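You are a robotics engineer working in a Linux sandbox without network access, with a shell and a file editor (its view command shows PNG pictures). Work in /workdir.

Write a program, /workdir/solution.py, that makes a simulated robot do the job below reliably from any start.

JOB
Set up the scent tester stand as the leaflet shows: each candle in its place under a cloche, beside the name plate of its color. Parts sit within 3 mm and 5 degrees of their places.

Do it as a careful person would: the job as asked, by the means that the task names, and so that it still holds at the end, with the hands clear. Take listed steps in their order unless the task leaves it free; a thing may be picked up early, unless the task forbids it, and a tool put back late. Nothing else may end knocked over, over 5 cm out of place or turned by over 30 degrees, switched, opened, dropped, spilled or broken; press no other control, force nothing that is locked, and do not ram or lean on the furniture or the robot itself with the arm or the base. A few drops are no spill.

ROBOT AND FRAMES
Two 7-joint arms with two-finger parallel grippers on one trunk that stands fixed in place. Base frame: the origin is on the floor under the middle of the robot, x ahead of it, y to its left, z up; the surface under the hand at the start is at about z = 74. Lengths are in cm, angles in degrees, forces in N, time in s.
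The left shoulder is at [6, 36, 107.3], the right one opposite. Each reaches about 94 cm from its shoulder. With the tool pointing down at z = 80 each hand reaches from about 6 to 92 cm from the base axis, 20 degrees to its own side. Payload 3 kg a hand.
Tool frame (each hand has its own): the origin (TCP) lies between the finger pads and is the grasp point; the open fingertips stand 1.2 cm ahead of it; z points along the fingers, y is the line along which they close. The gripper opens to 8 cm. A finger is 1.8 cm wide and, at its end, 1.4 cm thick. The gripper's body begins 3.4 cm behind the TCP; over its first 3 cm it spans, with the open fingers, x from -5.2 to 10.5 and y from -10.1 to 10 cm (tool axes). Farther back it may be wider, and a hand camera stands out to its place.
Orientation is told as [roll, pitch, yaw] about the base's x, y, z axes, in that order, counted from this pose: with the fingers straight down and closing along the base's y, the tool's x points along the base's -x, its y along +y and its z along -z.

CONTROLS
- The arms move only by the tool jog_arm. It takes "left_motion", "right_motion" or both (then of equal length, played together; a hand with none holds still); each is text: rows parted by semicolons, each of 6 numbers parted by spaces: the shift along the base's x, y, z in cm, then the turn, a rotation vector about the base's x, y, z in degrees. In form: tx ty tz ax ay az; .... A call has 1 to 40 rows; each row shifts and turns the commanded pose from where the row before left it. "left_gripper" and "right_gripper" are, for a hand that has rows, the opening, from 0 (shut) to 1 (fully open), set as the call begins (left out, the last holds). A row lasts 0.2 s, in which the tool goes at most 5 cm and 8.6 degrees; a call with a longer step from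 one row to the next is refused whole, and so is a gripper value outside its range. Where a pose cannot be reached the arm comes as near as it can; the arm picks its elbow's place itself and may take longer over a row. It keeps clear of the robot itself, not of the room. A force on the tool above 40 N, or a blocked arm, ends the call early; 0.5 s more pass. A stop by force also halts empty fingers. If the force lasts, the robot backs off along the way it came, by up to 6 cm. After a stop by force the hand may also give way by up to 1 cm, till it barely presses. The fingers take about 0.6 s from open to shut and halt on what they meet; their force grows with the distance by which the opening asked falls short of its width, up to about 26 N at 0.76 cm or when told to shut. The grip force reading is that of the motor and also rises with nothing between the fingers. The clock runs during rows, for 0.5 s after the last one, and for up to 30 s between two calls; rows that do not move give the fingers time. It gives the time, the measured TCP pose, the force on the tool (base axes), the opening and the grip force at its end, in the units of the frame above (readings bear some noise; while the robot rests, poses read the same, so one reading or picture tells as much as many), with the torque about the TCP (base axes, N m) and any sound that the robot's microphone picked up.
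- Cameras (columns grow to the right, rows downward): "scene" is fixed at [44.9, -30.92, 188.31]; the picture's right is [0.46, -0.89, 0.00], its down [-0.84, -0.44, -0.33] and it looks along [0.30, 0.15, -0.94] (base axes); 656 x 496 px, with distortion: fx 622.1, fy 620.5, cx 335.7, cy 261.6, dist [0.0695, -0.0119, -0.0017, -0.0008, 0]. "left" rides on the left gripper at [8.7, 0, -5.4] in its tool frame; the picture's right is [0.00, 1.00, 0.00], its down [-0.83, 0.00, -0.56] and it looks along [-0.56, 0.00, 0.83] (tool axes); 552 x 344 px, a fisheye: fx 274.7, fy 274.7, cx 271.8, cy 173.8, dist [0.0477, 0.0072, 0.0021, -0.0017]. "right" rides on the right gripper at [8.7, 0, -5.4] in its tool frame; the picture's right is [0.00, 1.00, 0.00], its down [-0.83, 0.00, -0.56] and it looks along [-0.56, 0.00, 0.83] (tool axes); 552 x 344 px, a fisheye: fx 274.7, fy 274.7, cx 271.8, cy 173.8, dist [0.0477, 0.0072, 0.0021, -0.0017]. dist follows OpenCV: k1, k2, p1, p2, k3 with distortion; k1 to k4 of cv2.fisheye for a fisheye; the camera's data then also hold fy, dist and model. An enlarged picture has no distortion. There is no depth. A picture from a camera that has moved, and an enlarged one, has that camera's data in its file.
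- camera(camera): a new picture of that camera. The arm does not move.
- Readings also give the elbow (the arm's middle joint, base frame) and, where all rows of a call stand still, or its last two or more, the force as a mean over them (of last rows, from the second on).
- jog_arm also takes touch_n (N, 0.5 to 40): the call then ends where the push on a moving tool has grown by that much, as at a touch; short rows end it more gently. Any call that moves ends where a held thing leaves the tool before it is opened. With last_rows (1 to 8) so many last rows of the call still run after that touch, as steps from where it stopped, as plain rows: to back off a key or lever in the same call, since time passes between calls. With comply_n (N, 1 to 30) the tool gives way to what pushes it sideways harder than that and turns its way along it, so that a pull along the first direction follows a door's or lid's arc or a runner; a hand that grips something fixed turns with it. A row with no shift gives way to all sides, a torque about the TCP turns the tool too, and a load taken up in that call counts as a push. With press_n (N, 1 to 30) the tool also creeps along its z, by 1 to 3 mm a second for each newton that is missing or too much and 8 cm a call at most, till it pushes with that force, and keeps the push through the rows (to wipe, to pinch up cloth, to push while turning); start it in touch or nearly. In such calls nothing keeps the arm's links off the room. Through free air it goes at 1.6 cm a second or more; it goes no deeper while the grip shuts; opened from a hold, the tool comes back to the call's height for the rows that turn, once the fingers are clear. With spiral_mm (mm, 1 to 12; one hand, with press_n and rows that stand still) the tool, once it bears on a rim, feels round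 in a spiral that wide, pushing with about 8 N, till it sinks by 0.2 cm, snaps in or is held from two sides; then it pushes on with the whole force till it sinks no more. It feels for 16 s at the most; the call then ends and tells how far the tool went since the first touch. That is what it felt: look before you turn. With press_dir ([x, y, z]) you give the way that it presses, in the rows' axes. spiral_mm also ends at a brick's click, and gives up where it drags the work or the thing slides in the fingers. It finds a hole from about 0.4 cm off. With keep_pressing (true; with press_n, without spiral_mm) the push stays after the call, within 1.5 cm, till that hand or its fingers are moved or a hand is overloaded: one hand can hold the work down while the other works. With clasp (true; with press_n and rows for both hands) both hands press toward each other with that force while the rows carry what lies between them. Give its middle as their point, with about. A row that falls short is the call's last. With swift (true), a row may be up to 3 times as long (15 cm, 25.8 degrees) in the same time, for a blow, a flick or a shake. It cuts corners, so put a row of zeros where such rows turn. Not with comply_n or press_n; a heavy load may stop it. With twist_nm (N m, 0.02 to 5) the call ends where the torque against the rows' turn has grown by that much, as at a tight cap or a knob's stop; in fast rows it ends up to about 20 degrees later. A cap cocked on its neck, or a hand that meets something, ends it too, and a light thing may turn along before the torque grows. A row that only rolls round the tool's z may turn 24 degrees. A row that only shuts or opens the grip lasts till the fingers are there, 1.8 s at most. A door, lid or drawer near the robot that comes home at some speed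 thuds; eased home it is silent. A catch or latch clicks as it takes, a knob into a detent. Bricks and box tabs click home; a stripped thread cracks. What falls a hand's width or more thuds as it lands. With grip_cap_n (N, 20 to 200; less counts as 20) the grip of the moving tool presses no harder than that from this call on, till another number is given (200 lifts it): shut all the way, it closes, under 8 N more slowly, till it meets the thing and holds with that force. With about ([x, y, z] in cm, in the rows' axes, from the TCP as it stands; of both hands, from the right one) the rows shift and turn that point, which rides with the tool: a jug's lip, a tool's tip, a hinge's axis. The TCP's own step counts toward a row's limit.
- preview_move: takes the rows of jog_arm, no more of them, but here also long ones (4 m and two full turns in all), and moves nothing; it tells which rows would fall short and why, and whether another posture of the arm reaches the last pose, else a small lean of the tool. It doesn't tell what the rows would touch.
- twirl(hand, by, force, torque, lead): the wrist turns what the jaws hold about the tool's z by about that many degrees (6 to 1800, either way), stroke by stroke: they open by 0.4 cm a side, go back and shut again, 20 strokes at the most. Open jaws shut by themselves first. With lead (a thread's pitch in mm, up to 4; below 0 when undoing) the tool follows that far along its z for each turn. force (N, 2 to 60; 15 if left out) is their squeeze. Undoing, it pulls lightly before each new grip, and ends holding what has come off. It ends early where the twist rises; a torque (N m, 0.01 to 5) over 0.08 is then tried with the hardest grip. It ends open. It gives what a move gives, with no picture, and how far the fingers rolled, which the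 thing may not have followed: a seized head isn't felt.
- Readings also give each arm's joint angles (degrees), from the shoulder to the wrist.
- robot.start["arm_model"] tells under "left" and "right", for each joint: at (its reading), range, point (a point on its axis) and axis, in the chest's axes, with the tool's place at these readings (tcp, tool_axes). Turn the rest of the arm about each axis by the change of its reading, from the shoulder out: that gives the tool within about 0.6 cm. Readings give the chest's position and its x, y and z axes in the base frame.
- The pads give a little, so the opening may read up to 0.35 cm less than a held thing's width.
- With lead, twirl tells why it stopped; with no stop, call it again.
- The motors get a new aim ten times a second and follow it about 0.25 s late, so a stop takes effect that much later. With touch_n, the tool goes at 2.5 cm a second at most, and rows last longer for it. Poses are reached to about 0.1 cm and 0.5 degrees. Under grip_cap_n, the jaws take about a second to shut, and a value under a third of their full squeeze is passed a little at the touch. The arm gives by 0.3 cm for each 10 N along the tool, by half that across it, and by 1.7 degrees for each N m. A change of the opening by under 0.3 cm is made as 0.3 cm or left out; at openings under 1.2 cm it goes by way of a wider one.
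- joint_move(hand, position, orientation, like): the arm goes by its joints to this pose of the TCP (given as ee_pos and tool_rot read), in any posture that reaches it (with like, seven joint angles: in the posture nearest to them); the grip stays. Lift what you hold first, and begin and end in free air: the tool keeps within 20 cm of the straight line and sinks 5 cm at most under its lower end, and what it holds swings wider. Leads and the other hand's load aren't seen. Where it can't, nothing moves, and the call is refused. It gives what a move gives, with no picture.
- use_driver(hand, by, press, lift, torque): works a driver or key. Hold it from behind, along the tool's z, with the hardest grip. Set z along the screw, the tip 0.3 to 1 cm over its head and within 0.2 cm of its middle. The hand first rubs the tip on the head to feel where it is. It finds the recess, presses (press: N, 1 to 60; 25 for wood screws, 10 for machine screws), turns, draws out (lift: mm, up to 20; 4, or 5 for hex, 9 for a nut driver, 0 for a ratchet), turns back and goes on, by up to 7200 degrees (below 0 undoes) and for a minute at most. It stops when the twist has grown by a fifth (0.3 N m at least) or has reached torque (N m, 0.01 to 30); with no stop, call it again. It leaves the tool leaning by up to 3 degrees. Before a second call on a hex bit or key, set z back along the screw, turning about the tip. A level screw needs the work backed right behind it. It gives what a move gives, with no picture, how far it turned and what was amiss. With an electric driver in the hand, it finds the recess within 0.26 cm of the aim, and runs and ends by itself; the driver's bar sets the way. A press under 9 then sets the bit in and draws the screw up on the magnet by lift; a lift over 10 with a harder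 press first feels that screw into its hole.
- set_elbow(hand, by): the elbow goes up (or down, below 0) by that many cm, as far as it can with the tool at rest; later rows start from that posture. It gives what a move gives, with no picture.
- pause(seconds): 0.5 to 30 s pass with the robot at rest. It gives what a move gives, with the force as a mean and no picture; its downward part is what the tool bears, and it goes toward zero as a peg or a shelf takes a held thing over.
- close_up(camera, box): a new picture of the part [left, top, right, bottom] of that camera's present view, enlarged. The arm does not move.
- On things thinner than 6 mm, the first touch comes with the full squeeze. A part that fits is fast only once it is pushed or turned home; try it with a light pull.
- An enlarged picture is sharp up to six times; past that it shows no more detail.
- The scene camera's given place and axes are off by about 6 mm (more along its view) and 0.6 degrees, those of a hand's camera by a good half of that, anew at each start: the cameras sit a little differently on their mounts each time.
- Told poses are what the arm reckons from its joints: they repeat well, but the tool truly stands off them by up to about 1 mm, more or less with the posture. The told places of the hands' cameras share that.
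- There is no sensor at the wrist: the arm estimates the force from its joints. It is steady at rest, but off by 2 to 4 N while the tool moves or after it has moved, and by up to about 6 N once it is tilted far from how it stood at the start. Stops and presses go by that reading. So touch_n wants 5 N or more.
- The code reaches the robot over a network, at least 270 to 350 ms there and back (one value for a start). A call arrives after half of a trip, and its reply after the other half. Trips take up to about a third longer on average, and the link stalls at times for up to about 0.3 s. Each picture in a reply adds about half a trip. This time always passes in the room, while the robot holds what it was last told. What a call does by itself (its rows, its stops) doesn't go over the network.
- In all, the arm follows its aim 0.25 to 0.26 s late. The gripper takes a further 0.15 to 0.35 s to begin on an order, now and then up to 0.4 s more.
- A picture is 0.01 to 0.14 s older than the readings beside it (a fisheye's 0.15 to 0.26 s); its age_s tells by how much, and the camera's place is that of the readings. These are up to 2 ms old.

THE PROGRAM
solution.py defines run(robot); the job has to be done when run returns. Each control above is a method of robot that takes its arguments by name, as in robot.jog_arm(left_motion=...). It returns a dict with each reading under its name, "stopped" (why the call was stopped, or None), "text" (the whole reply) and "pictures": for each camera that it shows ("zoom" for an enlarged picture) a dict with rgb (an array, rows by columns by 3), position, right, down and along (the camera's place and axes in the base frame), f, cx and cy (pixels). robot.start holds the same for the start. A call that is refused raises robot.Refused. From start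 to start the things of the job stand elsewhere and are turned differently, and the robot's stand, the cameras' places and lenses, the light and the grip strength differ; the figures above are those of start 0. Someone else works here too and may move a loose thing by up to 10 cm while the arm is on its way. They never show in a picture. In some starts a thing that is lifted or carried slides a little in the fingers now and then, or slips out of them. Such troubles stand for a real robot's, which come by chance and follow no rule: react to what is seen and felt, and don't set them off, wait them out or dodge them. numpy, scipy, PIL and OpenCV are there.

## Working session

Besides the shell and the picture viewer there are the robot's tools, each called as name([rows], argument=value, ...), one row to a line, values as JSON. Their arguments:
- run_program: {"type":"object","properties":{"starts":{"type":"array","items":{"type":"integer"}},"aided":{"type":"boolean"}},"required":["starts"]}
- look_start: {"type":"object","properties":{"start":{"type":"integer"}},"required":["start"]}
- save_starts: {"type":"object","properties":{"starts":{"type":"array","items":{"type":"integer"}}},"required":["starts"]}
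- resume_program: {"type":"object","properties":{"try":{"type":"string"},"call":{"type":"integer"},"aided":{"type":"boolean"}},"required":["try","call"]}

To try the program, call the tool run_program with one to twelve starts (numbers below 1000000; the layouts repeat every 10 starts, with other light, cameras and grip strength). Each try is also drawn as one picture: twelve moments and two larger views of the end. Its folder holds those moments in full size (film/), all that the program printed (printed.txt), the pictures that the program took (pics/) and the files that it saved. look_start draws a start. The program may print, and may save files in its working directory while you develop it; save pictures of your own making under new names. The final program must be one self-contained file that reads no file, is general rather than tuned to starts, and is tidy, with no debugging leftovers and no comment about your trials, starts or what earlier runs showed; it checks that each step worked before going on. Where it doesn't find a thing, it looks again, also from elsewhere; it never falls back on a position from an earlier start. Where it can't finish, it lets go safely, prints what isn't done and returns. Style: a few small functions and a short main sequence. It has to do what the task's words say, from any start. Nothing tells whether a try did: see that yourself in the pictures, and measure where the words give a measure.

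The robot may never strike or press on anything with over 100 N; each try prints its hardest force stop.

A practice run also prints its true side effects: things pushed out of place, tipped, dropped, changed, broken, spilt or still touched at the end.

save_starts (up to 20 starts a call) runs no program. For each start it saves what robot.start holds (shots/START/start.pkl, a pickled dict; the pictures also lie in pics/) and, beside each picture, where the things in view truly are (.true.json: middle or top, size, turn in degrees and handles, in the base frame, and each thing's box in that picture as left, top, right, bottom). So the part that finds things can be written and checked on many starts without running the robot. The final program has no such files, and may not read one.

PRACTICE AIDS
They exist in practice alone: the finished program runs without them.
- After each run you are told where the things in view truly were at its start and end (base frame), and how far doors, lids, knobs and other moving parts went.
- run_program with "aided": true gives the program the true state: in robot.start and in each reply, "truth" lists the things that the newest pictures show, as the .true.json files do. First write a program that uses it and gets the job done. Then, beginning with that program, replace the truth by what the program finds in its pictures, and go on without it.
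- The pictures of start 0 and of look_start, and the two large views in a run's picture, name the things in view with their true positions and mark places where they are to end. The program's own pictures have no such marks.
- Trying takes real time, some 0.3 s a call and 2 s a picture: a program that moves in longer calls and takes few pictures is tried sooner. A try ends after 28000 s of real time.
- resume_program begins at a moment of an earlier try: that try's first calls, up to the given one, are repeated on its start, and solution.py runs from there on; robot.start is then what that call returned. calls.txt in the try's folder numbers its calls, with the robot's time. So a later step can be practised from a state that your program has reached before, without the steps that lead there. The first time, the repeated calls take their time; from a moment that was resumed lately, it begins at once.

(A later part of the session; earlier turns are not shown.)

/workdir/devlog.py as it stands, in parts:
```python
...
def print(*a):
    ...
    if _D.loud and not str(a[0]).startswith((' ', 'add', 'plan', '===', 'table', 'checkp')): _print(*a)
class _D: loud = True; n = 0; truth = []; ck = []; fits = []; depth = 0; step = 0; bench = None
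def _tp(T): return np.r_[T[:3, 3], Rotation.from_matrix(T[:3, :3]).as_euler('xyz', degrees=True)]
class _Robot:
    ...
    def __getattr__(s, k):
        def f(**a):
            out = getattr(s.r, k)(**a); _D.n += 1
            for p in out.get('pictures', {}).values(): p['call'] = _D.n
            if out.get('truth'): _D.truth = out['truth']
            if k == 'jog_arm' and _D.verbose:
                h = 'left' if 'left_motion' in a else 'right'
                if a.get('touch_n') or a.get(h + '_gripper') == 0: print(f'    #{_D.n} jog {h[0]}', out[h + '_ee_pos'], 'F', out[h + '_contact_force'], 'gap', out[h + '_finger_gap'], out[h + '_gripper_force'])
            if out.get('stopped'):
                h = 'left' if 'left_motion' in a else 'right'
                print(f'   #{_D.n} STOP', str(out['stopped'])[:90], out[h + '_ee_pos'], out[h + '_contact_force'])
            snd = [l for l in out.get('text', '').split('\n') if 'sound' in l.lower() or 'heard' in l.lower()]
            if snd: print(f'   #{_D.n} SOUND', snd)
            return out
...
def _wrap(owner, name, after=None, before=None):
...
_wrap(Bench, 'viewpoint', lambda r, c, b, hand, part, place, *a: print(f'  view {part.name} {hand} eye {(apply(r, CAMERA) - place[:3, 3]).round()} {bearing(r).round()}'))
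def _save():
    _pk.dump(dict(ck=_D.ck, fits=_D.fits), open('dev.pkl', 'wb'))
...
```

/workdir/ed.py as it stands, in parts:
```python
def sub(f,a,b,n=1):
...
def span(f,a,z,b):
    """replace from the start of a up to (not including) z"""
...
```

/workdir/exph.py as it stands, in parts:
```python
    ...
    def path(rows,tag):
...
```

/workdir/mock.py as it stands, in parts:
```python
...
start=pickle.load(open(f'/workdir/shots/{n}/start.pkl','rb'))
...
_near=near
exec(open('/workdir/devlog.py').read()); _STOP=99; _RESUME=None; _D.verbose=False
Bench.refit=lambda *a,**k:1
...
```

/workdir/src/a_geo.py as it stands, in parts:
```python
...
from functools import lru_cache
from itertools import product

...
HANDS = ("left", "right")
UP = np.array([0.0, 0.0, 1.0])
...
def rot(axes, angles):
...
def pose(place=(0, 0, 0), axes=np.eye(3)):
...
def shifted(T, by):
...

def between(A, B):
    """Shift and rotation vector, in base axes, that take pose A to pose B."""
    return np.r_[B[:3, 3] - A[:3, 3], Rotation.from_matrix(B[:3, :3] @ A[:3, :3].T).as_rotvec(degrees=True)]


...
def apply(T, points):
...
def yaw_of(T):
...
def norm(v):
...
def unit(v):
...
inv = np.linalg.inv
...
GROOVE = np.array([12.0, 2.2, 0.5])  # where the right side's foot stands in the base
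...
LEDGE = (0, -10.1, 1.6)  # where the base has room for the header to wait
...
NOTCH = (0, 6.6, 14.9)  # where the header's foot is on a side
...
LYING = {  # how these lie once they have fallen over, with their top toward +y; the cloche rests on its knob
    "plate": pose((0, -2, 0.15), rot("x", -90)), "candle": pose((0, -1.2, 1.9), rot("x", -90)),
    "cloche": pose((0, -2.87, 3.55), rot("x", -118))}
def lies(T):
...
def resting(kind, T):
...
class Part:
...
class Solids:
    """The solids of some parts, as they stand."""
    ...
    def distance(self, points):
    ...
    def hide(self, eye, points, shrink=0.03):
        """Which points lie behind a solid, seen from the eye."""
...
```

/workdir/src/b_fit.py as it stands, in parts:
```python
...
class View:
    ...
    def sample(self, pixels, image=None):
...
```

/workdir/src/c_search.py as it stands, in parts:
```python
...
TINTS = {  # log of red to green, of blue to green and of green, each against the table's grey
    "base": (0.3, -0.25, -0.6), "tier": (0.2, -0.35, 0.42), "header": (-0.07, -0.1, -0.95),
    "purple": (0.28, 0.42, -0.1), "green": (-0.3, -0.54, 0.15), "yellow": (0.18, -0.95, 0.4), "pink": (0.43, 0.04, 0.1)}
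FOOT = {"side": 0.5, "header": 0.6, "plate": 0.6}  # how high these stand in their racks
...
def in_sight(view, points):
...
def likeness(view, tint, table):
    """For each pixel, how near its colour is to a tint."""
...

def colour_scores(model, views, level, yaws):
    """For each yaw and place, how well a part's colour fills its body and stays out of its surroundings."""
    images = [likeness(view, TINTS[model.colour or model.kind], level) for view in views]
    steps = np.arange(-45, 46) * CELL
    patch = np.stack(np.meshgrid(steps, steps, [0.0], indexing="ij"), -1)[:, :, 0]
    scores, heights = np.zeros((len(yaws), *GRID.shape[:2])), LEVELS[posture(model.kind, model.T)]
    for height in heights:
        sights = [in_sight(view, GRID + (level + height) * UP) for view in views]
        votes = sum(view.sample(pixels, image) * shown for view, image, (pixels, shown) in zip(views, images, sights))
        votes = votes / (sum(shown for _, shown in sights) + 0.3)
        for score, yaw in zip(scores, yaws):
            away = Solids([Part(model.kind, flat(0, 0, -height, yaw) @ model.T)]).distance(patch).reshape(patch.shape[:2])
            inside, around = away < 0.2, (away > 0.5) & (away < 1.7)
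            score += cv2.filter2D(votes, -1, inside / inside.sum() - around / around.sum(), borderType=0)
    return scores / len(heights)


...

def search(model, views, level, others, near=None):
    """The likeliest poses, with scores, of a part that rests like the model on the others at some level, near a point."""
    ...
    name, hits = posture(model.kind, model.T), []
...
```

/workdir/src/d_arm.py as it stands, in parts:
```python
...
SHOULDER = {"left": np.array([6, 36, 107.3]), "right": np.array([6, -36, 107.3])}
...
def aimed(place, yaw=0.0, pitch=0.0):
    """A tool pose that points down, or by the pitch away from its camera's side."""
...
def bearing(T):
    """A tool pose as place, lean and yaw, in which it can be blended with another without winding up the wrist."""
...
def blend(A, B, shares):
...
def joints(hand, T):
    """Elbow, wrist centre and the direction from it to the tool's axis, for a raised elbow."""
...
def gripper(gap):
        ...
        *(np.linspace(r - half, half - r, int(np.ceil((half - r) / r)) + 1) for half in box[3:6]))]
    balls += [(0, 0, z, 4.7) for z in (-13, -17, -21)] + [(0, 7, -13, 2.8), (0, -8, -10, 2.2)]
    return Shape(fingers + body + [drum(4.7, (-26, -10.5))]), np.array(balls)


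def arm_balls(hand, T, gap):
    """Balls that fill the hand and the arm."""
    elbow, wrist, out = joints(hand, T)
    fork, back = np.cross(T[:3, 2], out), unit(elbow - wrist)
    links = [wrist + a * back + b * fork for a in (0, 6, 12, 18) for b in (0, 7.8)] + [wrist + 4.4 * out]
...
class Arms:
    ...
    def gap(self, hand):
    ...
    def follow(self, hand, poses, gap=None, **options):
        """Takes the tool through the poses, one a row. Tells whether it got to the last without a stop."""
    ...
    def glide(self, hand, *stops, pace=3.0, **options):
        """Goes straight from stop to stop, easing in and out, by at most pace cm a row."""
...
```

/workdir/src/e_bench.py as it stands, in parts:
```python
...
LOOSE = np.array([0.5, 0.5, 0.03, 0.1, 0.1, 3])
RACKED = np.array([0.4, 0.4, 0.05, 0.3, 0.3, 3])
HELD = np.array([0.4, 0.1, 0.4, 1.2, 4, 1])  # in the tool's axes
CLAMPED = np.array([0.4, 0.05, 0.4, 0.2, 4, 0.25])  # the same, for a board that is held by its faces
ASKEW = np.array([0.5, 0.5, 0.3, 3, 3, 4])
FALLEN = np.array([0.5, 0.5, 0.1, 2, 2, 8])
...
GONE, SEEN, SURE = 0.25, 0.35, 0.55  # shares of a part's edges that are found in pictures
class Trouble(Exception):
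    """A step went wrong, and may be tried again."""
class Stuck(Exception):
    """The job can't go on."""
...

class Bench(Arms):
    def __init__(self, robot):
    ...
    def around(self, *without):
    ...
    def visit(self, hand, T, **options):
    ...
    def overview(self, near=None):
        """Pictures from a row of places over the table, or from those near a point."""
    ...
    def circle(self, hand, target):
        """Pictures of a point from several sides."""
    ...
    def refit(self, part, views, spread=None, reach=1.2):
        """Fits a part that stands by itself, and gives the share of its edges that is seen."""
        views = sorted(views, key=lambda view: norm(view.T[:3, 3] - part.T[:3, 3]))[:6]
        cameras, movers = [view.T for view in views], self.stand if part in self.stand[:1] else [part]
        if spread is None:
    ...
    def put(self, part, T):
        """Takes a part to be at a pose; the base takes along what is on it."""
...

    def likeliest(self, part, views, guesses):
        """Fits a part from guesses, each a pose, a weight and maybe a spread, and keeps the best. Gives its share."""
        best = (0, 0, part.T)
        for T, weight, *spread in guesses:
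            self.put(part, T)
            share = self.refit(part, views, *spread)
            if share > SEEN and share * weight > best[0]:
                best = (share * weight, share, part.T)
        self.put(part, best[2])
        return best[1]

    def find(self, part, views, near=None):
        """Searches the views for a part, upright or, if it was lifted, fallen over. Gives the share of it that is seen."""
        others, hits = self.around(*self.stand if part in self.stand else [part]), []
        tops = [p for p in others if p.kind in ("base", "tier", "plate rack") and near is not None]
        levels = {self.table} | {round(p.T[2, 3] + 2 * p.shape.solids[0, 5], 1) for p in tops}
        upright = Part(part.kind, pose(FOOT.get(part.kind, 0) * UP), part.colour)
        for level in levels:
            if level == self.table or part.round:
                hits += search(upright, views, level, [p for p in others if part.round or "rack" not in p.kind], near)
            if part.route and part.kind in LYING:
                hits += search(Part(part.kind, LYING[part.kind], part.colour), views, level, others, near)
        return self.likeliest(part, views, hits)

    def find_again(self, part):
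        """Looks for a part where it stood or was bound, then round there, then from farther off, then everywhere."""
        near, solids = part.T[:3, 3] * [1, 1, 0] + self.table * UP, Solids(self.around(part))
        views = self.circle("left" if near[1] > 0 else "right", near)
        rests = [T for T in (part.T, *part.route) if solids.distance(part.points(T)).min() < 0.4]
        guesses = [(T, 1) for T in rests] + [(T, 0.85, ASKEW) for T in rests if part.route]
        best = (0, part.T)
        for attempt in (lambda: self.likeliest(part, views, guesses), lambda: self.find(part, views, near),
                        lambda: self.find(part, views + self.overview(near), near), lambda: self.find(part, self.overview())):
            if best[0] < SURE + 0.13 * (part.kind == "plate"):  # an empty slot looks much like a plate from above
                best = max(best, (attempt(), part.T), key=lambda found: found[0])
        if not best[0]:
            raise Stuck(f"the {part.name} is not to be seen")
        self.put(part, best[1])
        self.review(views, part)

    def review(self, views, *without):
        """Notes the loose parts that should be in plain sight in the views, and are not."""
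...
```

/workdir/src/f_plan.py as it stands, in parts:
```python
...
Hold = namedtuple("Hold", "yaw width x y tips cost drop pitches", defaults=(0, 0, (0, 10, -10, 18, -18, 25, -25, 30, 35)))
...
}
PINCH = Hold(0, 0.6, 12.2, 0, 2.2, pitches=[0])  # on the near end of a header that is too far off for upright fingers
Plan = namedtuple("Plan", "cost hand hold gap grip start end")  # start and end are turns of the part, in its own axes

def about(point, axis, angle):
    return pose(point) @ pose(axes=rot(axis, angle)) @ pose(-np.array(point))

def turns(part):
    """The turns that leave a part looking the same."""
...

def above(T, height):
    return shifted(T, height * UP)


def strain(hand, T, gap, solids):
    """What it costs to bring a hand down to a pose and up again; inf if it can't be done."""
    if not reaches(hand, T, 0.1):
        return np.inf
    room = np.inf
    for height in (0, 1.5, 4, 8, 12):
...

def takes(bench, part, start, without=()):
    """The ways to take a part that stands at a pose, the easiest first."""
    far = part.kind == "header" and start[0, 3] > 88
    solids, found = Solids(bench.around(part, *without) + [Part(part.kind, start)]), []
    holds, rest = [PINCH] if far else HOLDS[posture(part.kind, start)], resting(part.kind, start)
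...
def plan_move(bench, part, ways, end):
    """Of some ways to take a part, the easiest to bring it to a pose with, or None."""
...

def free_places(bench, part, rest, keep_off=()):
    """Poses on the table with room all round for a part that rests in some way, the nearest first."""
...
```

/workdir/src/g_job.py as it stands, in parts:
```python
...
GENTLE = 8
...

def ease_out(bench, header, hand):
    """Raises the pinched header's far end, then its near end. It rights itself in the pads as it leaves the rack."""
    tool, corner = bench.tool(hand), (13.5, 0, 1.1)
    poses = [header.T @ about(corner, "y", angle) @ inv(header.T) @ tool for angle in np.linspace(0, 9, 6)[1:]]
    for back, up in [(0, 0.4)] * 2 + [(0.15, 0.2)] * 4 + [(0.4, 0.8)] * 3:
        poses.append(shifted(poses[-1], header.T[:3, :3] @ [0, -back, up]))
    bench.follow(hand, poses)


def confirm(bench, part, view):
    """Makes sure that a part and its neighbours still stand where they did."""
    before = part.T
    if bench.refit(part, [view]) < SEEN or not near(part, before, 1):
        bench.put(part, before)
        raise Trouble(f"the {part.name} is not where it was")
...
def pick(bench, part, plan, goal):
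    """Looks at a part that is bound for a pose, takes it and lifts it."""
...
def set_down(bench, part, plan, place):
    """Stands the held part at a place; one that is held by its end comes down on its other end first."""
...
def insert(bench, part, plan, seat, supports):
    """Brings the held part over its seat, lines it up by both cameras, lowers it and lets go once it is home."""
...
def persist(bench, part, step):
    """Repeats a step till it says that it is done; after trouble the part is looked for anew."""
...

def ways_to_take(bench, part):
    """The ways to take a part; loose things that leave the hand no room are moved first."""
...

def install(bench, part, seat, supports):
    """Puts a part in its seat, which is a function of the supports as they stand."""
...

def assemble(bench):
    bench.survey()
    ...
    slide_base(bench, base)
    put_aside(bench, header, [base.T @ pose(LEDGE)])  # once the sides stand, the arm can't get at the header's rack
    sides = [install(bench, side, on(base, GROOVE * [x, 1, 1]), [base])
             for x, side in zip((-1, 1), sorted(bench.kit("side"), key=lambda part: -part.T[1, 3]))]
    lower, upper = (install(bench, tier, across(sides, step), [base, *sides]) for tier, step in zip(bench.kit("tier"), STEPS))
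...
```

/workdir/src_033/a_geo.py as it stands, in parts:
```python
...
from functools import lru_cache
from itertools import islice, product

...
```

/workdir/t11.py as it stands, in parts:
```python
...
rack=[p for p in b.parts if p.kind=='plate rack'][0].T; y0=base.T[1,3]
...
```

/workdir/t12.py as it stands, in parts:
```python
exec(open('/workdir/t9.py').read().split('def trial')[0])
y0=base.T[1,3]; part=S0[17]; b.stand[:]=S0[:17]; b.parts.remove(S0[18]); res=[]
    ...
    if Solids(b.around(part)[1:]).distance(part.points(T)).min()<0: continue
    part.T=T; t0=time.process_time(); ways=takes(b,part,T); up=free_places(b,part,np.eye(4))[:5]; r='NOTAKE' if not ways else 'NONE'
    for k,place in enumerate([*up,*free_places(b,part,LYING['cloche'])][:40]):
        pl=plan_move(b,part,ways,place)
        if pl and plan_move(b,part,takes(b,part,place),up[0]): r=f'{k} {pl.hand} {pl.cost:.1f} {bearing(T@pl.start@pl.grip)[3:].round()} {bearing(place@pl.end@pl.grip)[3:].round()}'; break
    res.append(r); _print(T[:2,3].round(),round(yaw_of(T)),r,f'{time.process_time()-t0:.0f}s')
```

```bash
cd /workdir; rm -rf src_035; cp -r src src_035; cat > tmp/e.py <<'E'
import sys; sys.path.insert(0,'/workdir')
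from ed import *
# mirrored arm
sub('d_arm.py','''    """Balls that fill the hand and the arm."""
    elbow, wrist, out = joints(hand, T)
    fork, back = np.cross(T[:3, 2], out), unit(elbow - wrist)''','''    """Balls that fill the hand and the arm, whose forearm bulges toward the other arm."""
    elbow, wrist, out = joints(hand, T)
    fork, back = np.cross(T[:3, 2], out) * np.sign(SHOULDER[hand][1]), unit(elbow - wrist)''')
sub('d_arm.py','''    balls += [(0, 0, z, 4.7) for z in (-13, -17, -21)] + [(0, 7, -13, 2.8), (0, -8, -10, 2.2)]''',
'''    balls += [(0, 0, z, 4.7) for z in (-13, -17, -21)]
    balls += [(0, side * y, z, r) for side in (-1, 1) for y, z, r in ((7, -13, 2.8), (8, -10, 2.2))]''')
sub('e_bench.py','RACKED = np.array([0.4, 0.4, 0.05, 0.3, 0.3, 3])','RACKED = np.array([0.4, 0.4, 0.015, 0.05, 0.05, 3])')
sub('e_bench.py','ASKEW = np.array([0.5, 0.5, 0.3, 3, 3, 4])','ASKEW = np.array([0.5, 0.5, 0.4, 4, 4, 6])')
sub('c_search.py','''def colour_scores(''','''def colouring(plate, views, solids, level):
    """How well the views show a plate's colour on its face, beside the label."""
    points, found = apply(plate.T, list(product(np.linspace(-1.6, 1.6, 5), [0], (0.9, 1.5, 3.7)))), [0]
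    for view in views:
        pixels, shown = in_sight(view, points)
        found += list(view.sample(pixels, likeness(view, TINTS[plate.colour], level))[shown & ~solids.hide(view.T[:3, 3], points)])
    return np.mean(found)


def colour_scores(''')
sub('e_bench.py','''        views = sorted(views, key=lambda view: norm(view.T[:3, 3] - part.T[:3, 3]))[:6]
        cameras, movers''','''        views = nearest(views, part)
        cameras, movers''')
sub('e_bench.py','''class Bench(Arms):''','''def nearest(views, part):
    return sorted(views, key=lambda view: norm(view.T[:3, 3] - part.T[:3, 3]))[:6]


class Bench(Arms):''')
span('e_bench.py','    def likeliest(','    def review(','''    def likeliest(self, part, views, guesses):
        """Fits a part from guesses, each a pose, a weight and maybe a spread, and keeps the best. Gives its share."""
        best, solids = (0, 0, part.T), Solids(self.around(part))
        for T, weight, *spread in guesses:
            self.put(part, T)
            share = self.refit(part, views, *spread)
            if share > SEEN and part.kind == "plate":  # an empty slot has edges much like a plate's
                weight *= colouring(part, nearest(views, part), solids, self.table) - 0.08
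            elif part.kind == "cloche":  # so has any clutter like a cloche's
                weight *= np.mean(solids.distance(part.points()) < -0.35) < 0.03
            if share > SEEN and share * weight > best[0]:
                best = (share * weight, share, part.T)
        self.put(part, best[2])
        return best[1]

    def find(self, part, views, near=None):
        """Searches the views for a part, upright or, if it was lifted, fallen over. Gives the share of it that is seen."""
        others, hits = self.around(*self.stand if part in self.stand else [part]), []
        tops = [p for p in others if p.kind in ("base", "tier", "plate rack") and near is not None]
        levels = {self.table} | {round(p.T[2, 3] + 2 * p.shape.solids[0, 5], 1) for p in tops}
        upright = Part(part.kind, pose(FOOT.get(part.kind, 0) * UP), part.colour)
        for level in levels:
            if level == self.table or part.round:
                hits += search(upright, views, level, [p for p in others if part.round or "rack" not in p.kind], near)
            if part.route and part.kind in LYING:
                hits += search(Part(part.kind, LYING[part.kind], part.colour), views, level, others, near)
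        share = self.likeliest(part, views, hits)
        if part.route and part.kind == "plate" and share:
            share = self.likeliest(part, views, [(part.T, 1)] + [(T, 0.9, ASKEW) for T in leaning(part.T)])
        return share

    def find_again(self, part):
        """Looks for a part where it stood or was bound, then round there, then from farther off, then everywhere."""
        near, solids = part.T[:3, 3] * [1, 1, 0] + self.table * UP, Solids(self.around(part))
        views = self.circle("left" if near[1] > 0 else "right", near)
        rests = [T for T in (part.T, *part.route) if solids.distance(part.points(T)).min() < 0.4]
        guesses = [(T, 1) for T in rests] + [(T, 0.85, ASKEW) for T in rests if part.route]
        best = (0, part.T)
        for attempt in (lambda: self.likeliest(part, views, guesses), lambda: self.find(part, views, near),
                        lambda: self.find(part, views + self.overview(near), near), lambda: self.find(part, self.overview())):
            if best[0] < SURE:
                best = max(best, (attempt(), part.T), key=lambda found: found[0])
        if not best[0]:
            raise Stuck(f"the {part.name} is not to be seen")
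        self.put(part, best[1])
        self.review(views, part)

''')
sub('c_search.py','''def search(model''','''def leaning(T):
    """Poses of a plate that leans on something, about where it seems to stand or lie."""
    return [above(T, 0.7) @ about((0, 0, 2), axis, angle) @ about((0, 0, 2), "y", turn)
            for axis, angle, turn in product("xz", (-24, 24), range(0, 360, 90 if lies(T) else 360))]


def search(model''')
span('f_plan.py','def about(','def turns(','')
span('f_plan.py','def above(','def strain(','')
sub('a_geo.py','''def between(A, B):''','''def above(T, height):
    return shifted(T, height * UP)


def about(point, axis, angle):
    return pose(point) @ pose(axes=rot(axis, angle)) @ pose(-np.array(point))


def between(A, B):''')
sub('f_plan.py','''def takes(bench, part, start, without=()):
    """The ways to take a part that stands at a pose, the easiest first."""
    far = part.kind == "header" and start[0, 3] > 88
    solids, found = Solids(bench.around(part, *without) + [Part(part.kind, start)]), []''','''def takes(part, start, others):
    """The ways to take a part that stands at a pose among others, the easiest first."""
    far = part.kind == "header" and start[0, 3] > 88
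    solids, found = Solids([*others, Part(part.kind, start)]), []''')
sub('f_plan.py','PINCH = Hold(0, 0.6, 12.2, 0, 2.2,','PINCH = Hold(0, 0.6, 12.2, 0, 2.1,')
sub('f_plan.py','''def free_places(''','''def plan_push(bench, part):
    """The hand, and its first and last pose, that push a fallen part toward where there is more room; or None."""
    others, points, options = Solids(bench.around(part)), part.points(), []
    solids, middle = Solids(bench.around(part) + [part]), np.r_[points[:, :2].mean(0), points[:, 2].min()]
    for angle, length in product(yaw_of(part.T) + np.arange(0, 360, 30), (5, 10)):
        way = rot("z", angle)[:, 0]
        swept = points + np.linspace(0.5 * way, length * way, 10)[:, None] + 0.5 * UP
        if others.distance(swept).min() < 0.1 or swept[..., 0].min() < 58:
            continue
        gain = min(Solids(bench.around(part)[1:]).distance(middle + length * way + 5 * UP)[0], 12) - swept[-1, 0, 0] / 4
        for hand, turn, pitch in product(HANDS, range(0, 360, 90), (0, 15, -15, 30, -30)):
            T = aimed(middle - (((middle - points) @ way).max() + 2) * way, angle + turn, pitch)
            T = above(T, 1.2 * np.cos(np.radians(pitch)) + 0.9 * abs(np.sin(np.radians(pitch))))
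            if T[:3, 2] @ way < 0.1 and strain(hand, above(T, 0.3), 0, solids) < np.inf:
                end = shifted(T, (length + 1) * way)
                cost = sum(strain(hand, above(P, 0.3), 0, others) for P in blend(T, end, (0, 0.5, 1)))
                options.append((cost + abs(pitch) / 30 - gain, hand, T, end))
    return min((option for option in options if option[0] < np.inf), key=lambda option: option[0], default=[None])[1:]


def free_places(''')
span('g_job.py','def ease_out(','def confirm(','''def ease_out(bench, header, hand):
    """Raises the pinched header's far end, then its near end. It rights itself in the pads as it leaves the rack."""
    slant = np.arccos(-bench.tool(hand)[2, 2]) - np.radians(3)
    for _ in range(4):  # the gap is narrower than this while the header leans on the rack's rim, where it would jam
        if bench.gap(hand) < 0.57 / np.cos(slant) + 1.55 * np.tan(slant):
            bench.follow(hand, [shifted(bench.tool(hand), 0.12 * header.T[:3, 1])])
    tool, corner = bench.tool(hand), (13.5, 0, 1.1)
    poses = [header.T @ about(corner, "y", angle) @ inv(header.T) @ tool for angle in np.linspace(0, 9, 6)[1:]]
    for back, up in [(0, 0.4)] * 2 + [(0.15, 0.2)] * 4 + [(0.4, 0.8)] * 3:
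        poses.append(shifted(poses[-1], header.T[:3, :3] @ [0, -back, up]))
    bench.follow(hand, poses)


''')
span('g_job.py','def ways_to_take(','def install(','''def push(bench, part, hand, start, end):
    """Pushes a fallen part along what it lies on, with shut fingers."""
    confirm(bench, part, bench.visit(hand, above(start, 12), gap=0))
    bench.glide(hand, above(start, 3), pace=1.5)
    bench.glide(hand, above(start, -0.1), pace=0.2, touch_n=GENTLE)
    bench.glide(hand, shifted(bench.tool(hand), between(start, end)[:3] + 0.1 * UP), pace=0.4, touch_n=15)
    part.T = shifted(part.T, between(start, bench.tool(hand))[:3] * [0.9, 0.9, 0])
    bench.glide(hand, above(bench.tool(hand), 6), pace=1)


def ways_to_take(bench, part):
    """The ways to take a part; loose things that leave the hand no room are moved first, or a fallen part itself."""
    if not takes(part, part.T, bench.around(part)):
        loose = [other for other in bench.parts if other.round and other is not part and other not in bench.stand]
        for plan in takes(part, part.T, bench.around(part, *loose))[:1]:
            T = part.T @ plan.start @ plan.grip
            for other in loose:
                if strain(plan.hand, T, plan.gap, Solids([other])) == np.inf:
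                    put_aside(bench, other, keep_off=[bench.part(plan.hand, above(T, height)) for height in (0, -4, -8)])
    return takes(part, part.T, bench.around(part))


def put_aside(bench, part, places=(), keep_off=(), then=None):
    """Moves a part to one of some places or to a free one; if asked, to one from where it can go on to a pose."""
    def step():
        ways = ways_to_take(bench, part)
        for place in [*places, *free_places(bench, part, resting(part.kind, part.T), keep_off)]:
            plan = plan_move(bench, part, ways, place)
            if plan and (then is None or plan_move(bench, part, takes(part, place, bench.around(part)), then)):
                pick(bench, part, plan, place)
                set_down(bench, part, plan, place @ plan.end)
                if lies(part.route[0]):
                    bench.lost.append(part)  # it settles as it is let go
                return True
        shove = lies(part.T) and plan_push(bench, part)
        if shove:
            push(bench, part, *shove)
        raise Trouble(f"there was no room to take the {part.name}")
    persist(bench, part, step)


''')
sub('g_job.py','''def assemble(bench):''','''def bring_forward(bench, base):
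    """Moves the loose things that would be hard to get at once the frame stands."""
    frame = [Part("side", base.T @ pose(GROOVE * [x, 1, 1])) for x in (-1, 1)]
    frame.append(Part("header", base.T @ pose(GROOVE * [0, 1, 1] + NOTCH)))

    def handy(part, T):
        return any(plan.cost < 3 for plan in takes(part, T, frame + bench.around(part)[:1]))

    for part in [part for part in bench.parts if part.round and not handy(part, part.T)]:
        places = (T for T in free_places(bench, part, np.eye(4)) if T[0, 3] < 72 and handy(part, T))
        put_aside(bench, part, list(islice(places, 3)))


def assemble(bench):''')
sub('g_job.py','''    put_aside(bench, header, [base.T @ pose(LEDGE)])  # once the sides stand, the arm can't get at the header's rack
''','''    put_aside(bench, header, [base.T @ pose(LEDGE)])  # once the sides stand, the arm can't get at the header's rack
    bring_forward(bench, base)
''')
sub('a_geo.py','from itertools import product','from itertools import islice, product')
E
python tmp/e.py && sed -i 's/takes(b,part,T)/takes(part,T,b.around(part))/; s/takes(b,part,place)/takes(part,place,b.around(part))/' t9.py t11.py t12.py && python - <<'E'
import re
s=open('/workdir/devlog.py').read()
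s=s.replace("if a.get('touch_n') or a.get(h + '_gripper') == 0:","if a.get('touch_n') or a.get(h + '_gripper') == 0 or _D.all:").replace("class _D: loud","class _D: all = False; loud")
s=s.replace("def _save():","""_wrap(None, 'ease_out', lambda *a: setattr(_D, 'all', False), lambda *a: setattr(_D, 'all', True))
_wrap(None, 'plan_push', lambda r, c, b, part: print('plan push', r and (r[0], bearing(r[1]), r[2][:3, 3])))
def _save():""")
open('/workdir/devlog.py','w').write(s)
E
nproc; sh mk.sh 3 9; grep -E '^plan|===|!' /tmp/mock3/log.txt | sed -E 's/ +/ /g' | cut -c1-150 | head -24
```

```text
2
--- 3: The stand is set up. 
--- 9: The stand is set up. 
=== step 0 survey call 0 t=0 cpu=0
=== step 1 slide_base base call 0 t=0 cpu=0
 !near right (np.float64(-0.4000190866164303), 'base', array([ 63.4, -15.4, 76.3]))
=== step 2 put_aside header call 9 t=20 cpu=1
plan header ->[ 56.7 -15.41 75.46] right cost 3.39 (0.0, 0.6, 12.2, 0.0, 2.1, 0.0, 0.0) tool0 [ 91. -26.18 77.75 21. -0. -89.98] tool1 [ 56.7 -27.61 7
=== step 3 put_aside cup call 25 t=55 cpu=12
plan cup ->[ 68. -65.41 73.86] right cost 4.04 (0.0, 3.6, 0.0, 0.0, 1.2, 0.0, 0.0) tool0 [ 92.6 -35.21 76.56 0. -35. -30.02] tool1 [ 68. -65.41 76.56 
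=== step 4 install side call 36 t=88 cpu=12
plan side ->[69. -3.41 74.36] right cost 2.44 (90.0, 0.9, 0.0, 0.3, 7.0, 0.7, 0.0) tool0 [ 75.6 -49.17 82.78 -0. -18. -0.04] tool1 [ 69.3 -3.41 82.78 
=== step 5 install side call 49 t=125 cpu=13
plan side ->[ 69. -27.41 74.36] right cost 2.39 (90.0, 0.9, 0.0, 0.3, 7.0, 0.7, 0.0) tool0 [ 75.7 -55.7 82.78 -0. -18. 0.08] tool1 [ 69.3 -27.41 82.78
=== step 6 install tier call 63 t=169 cpu=14
plan tier ->[ 64. -15.41 78.36] left cost 1.53 (0.0, 5.8, -2.0, 0.0, 0.25, 0.4, 0.0) tool0 [75.38 21.71 75.31 0. 0. 0.79] tool1 [ 64. -13.41 79.81 0. 
=== step 7 install tier call 77 t=210 cpu=15
plan tier ->[ 70.72 -15.41 83.16] left cost 2.13 (0.0, 5.8, -2.0, 0.0, 0.25, 0.4, 0.0) tool0 [ 76.01 37.26 75.45 0. -10. 9.24] tool1 [ 70.72 -13.41 84
=== step 8 install header call 91 t=253 cpu=16
plan header ->[ 75.6 -15.41 89.26] right cost 1.66 (180.0, 0.6, 0.0, 0.0, 1.0, 1.0, 0.0) tool0 [ 56.7 -15.41 77.66 0. 0. 90. ] tool1 [ 75.6 -15.41 91.
=== step 9 install green plate call 104 t=292 cpu=18
plan green plate ->[ 64. -18.21 78.76] left cost 5.23 (90.0, 4.4, 0.0, 0.0, 1.1, 1.65, 0.0) tool0 [ 84.27 5.31 76.98 -0. -18. -1.24] tool1 [ 64. -18.2
=== step 10 install purple plate call 118 t=331 cpu=18
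plan purple plate ->[ 64. -12.61 78.76] left cost 3.89 (0.0, 0.3, 0.0, 0.0, 1.8, 2.7, 0.0) tool0 [ 79.45 5.72 77.46 0. 0. -90.32] tool1 [ 64. -12.61 8
=== step 11 install pink plate call 131 t=371 cpu=20
plan pink plate ->[ 70.72 -18.21 83.56] left cost 3.97 (90.0, 4.4, 0.0, 0.0, 1.1, 1.65, 0.0) tool0 [ 84.61 12.26 76.98 -0. -18. -0.86] tool1 [ 70.72 -
=== step 12 install yellow plate call 144 t=412 cpu=21
```

```bash
cd /workdir; python build.py
```

```text
(no output)
```

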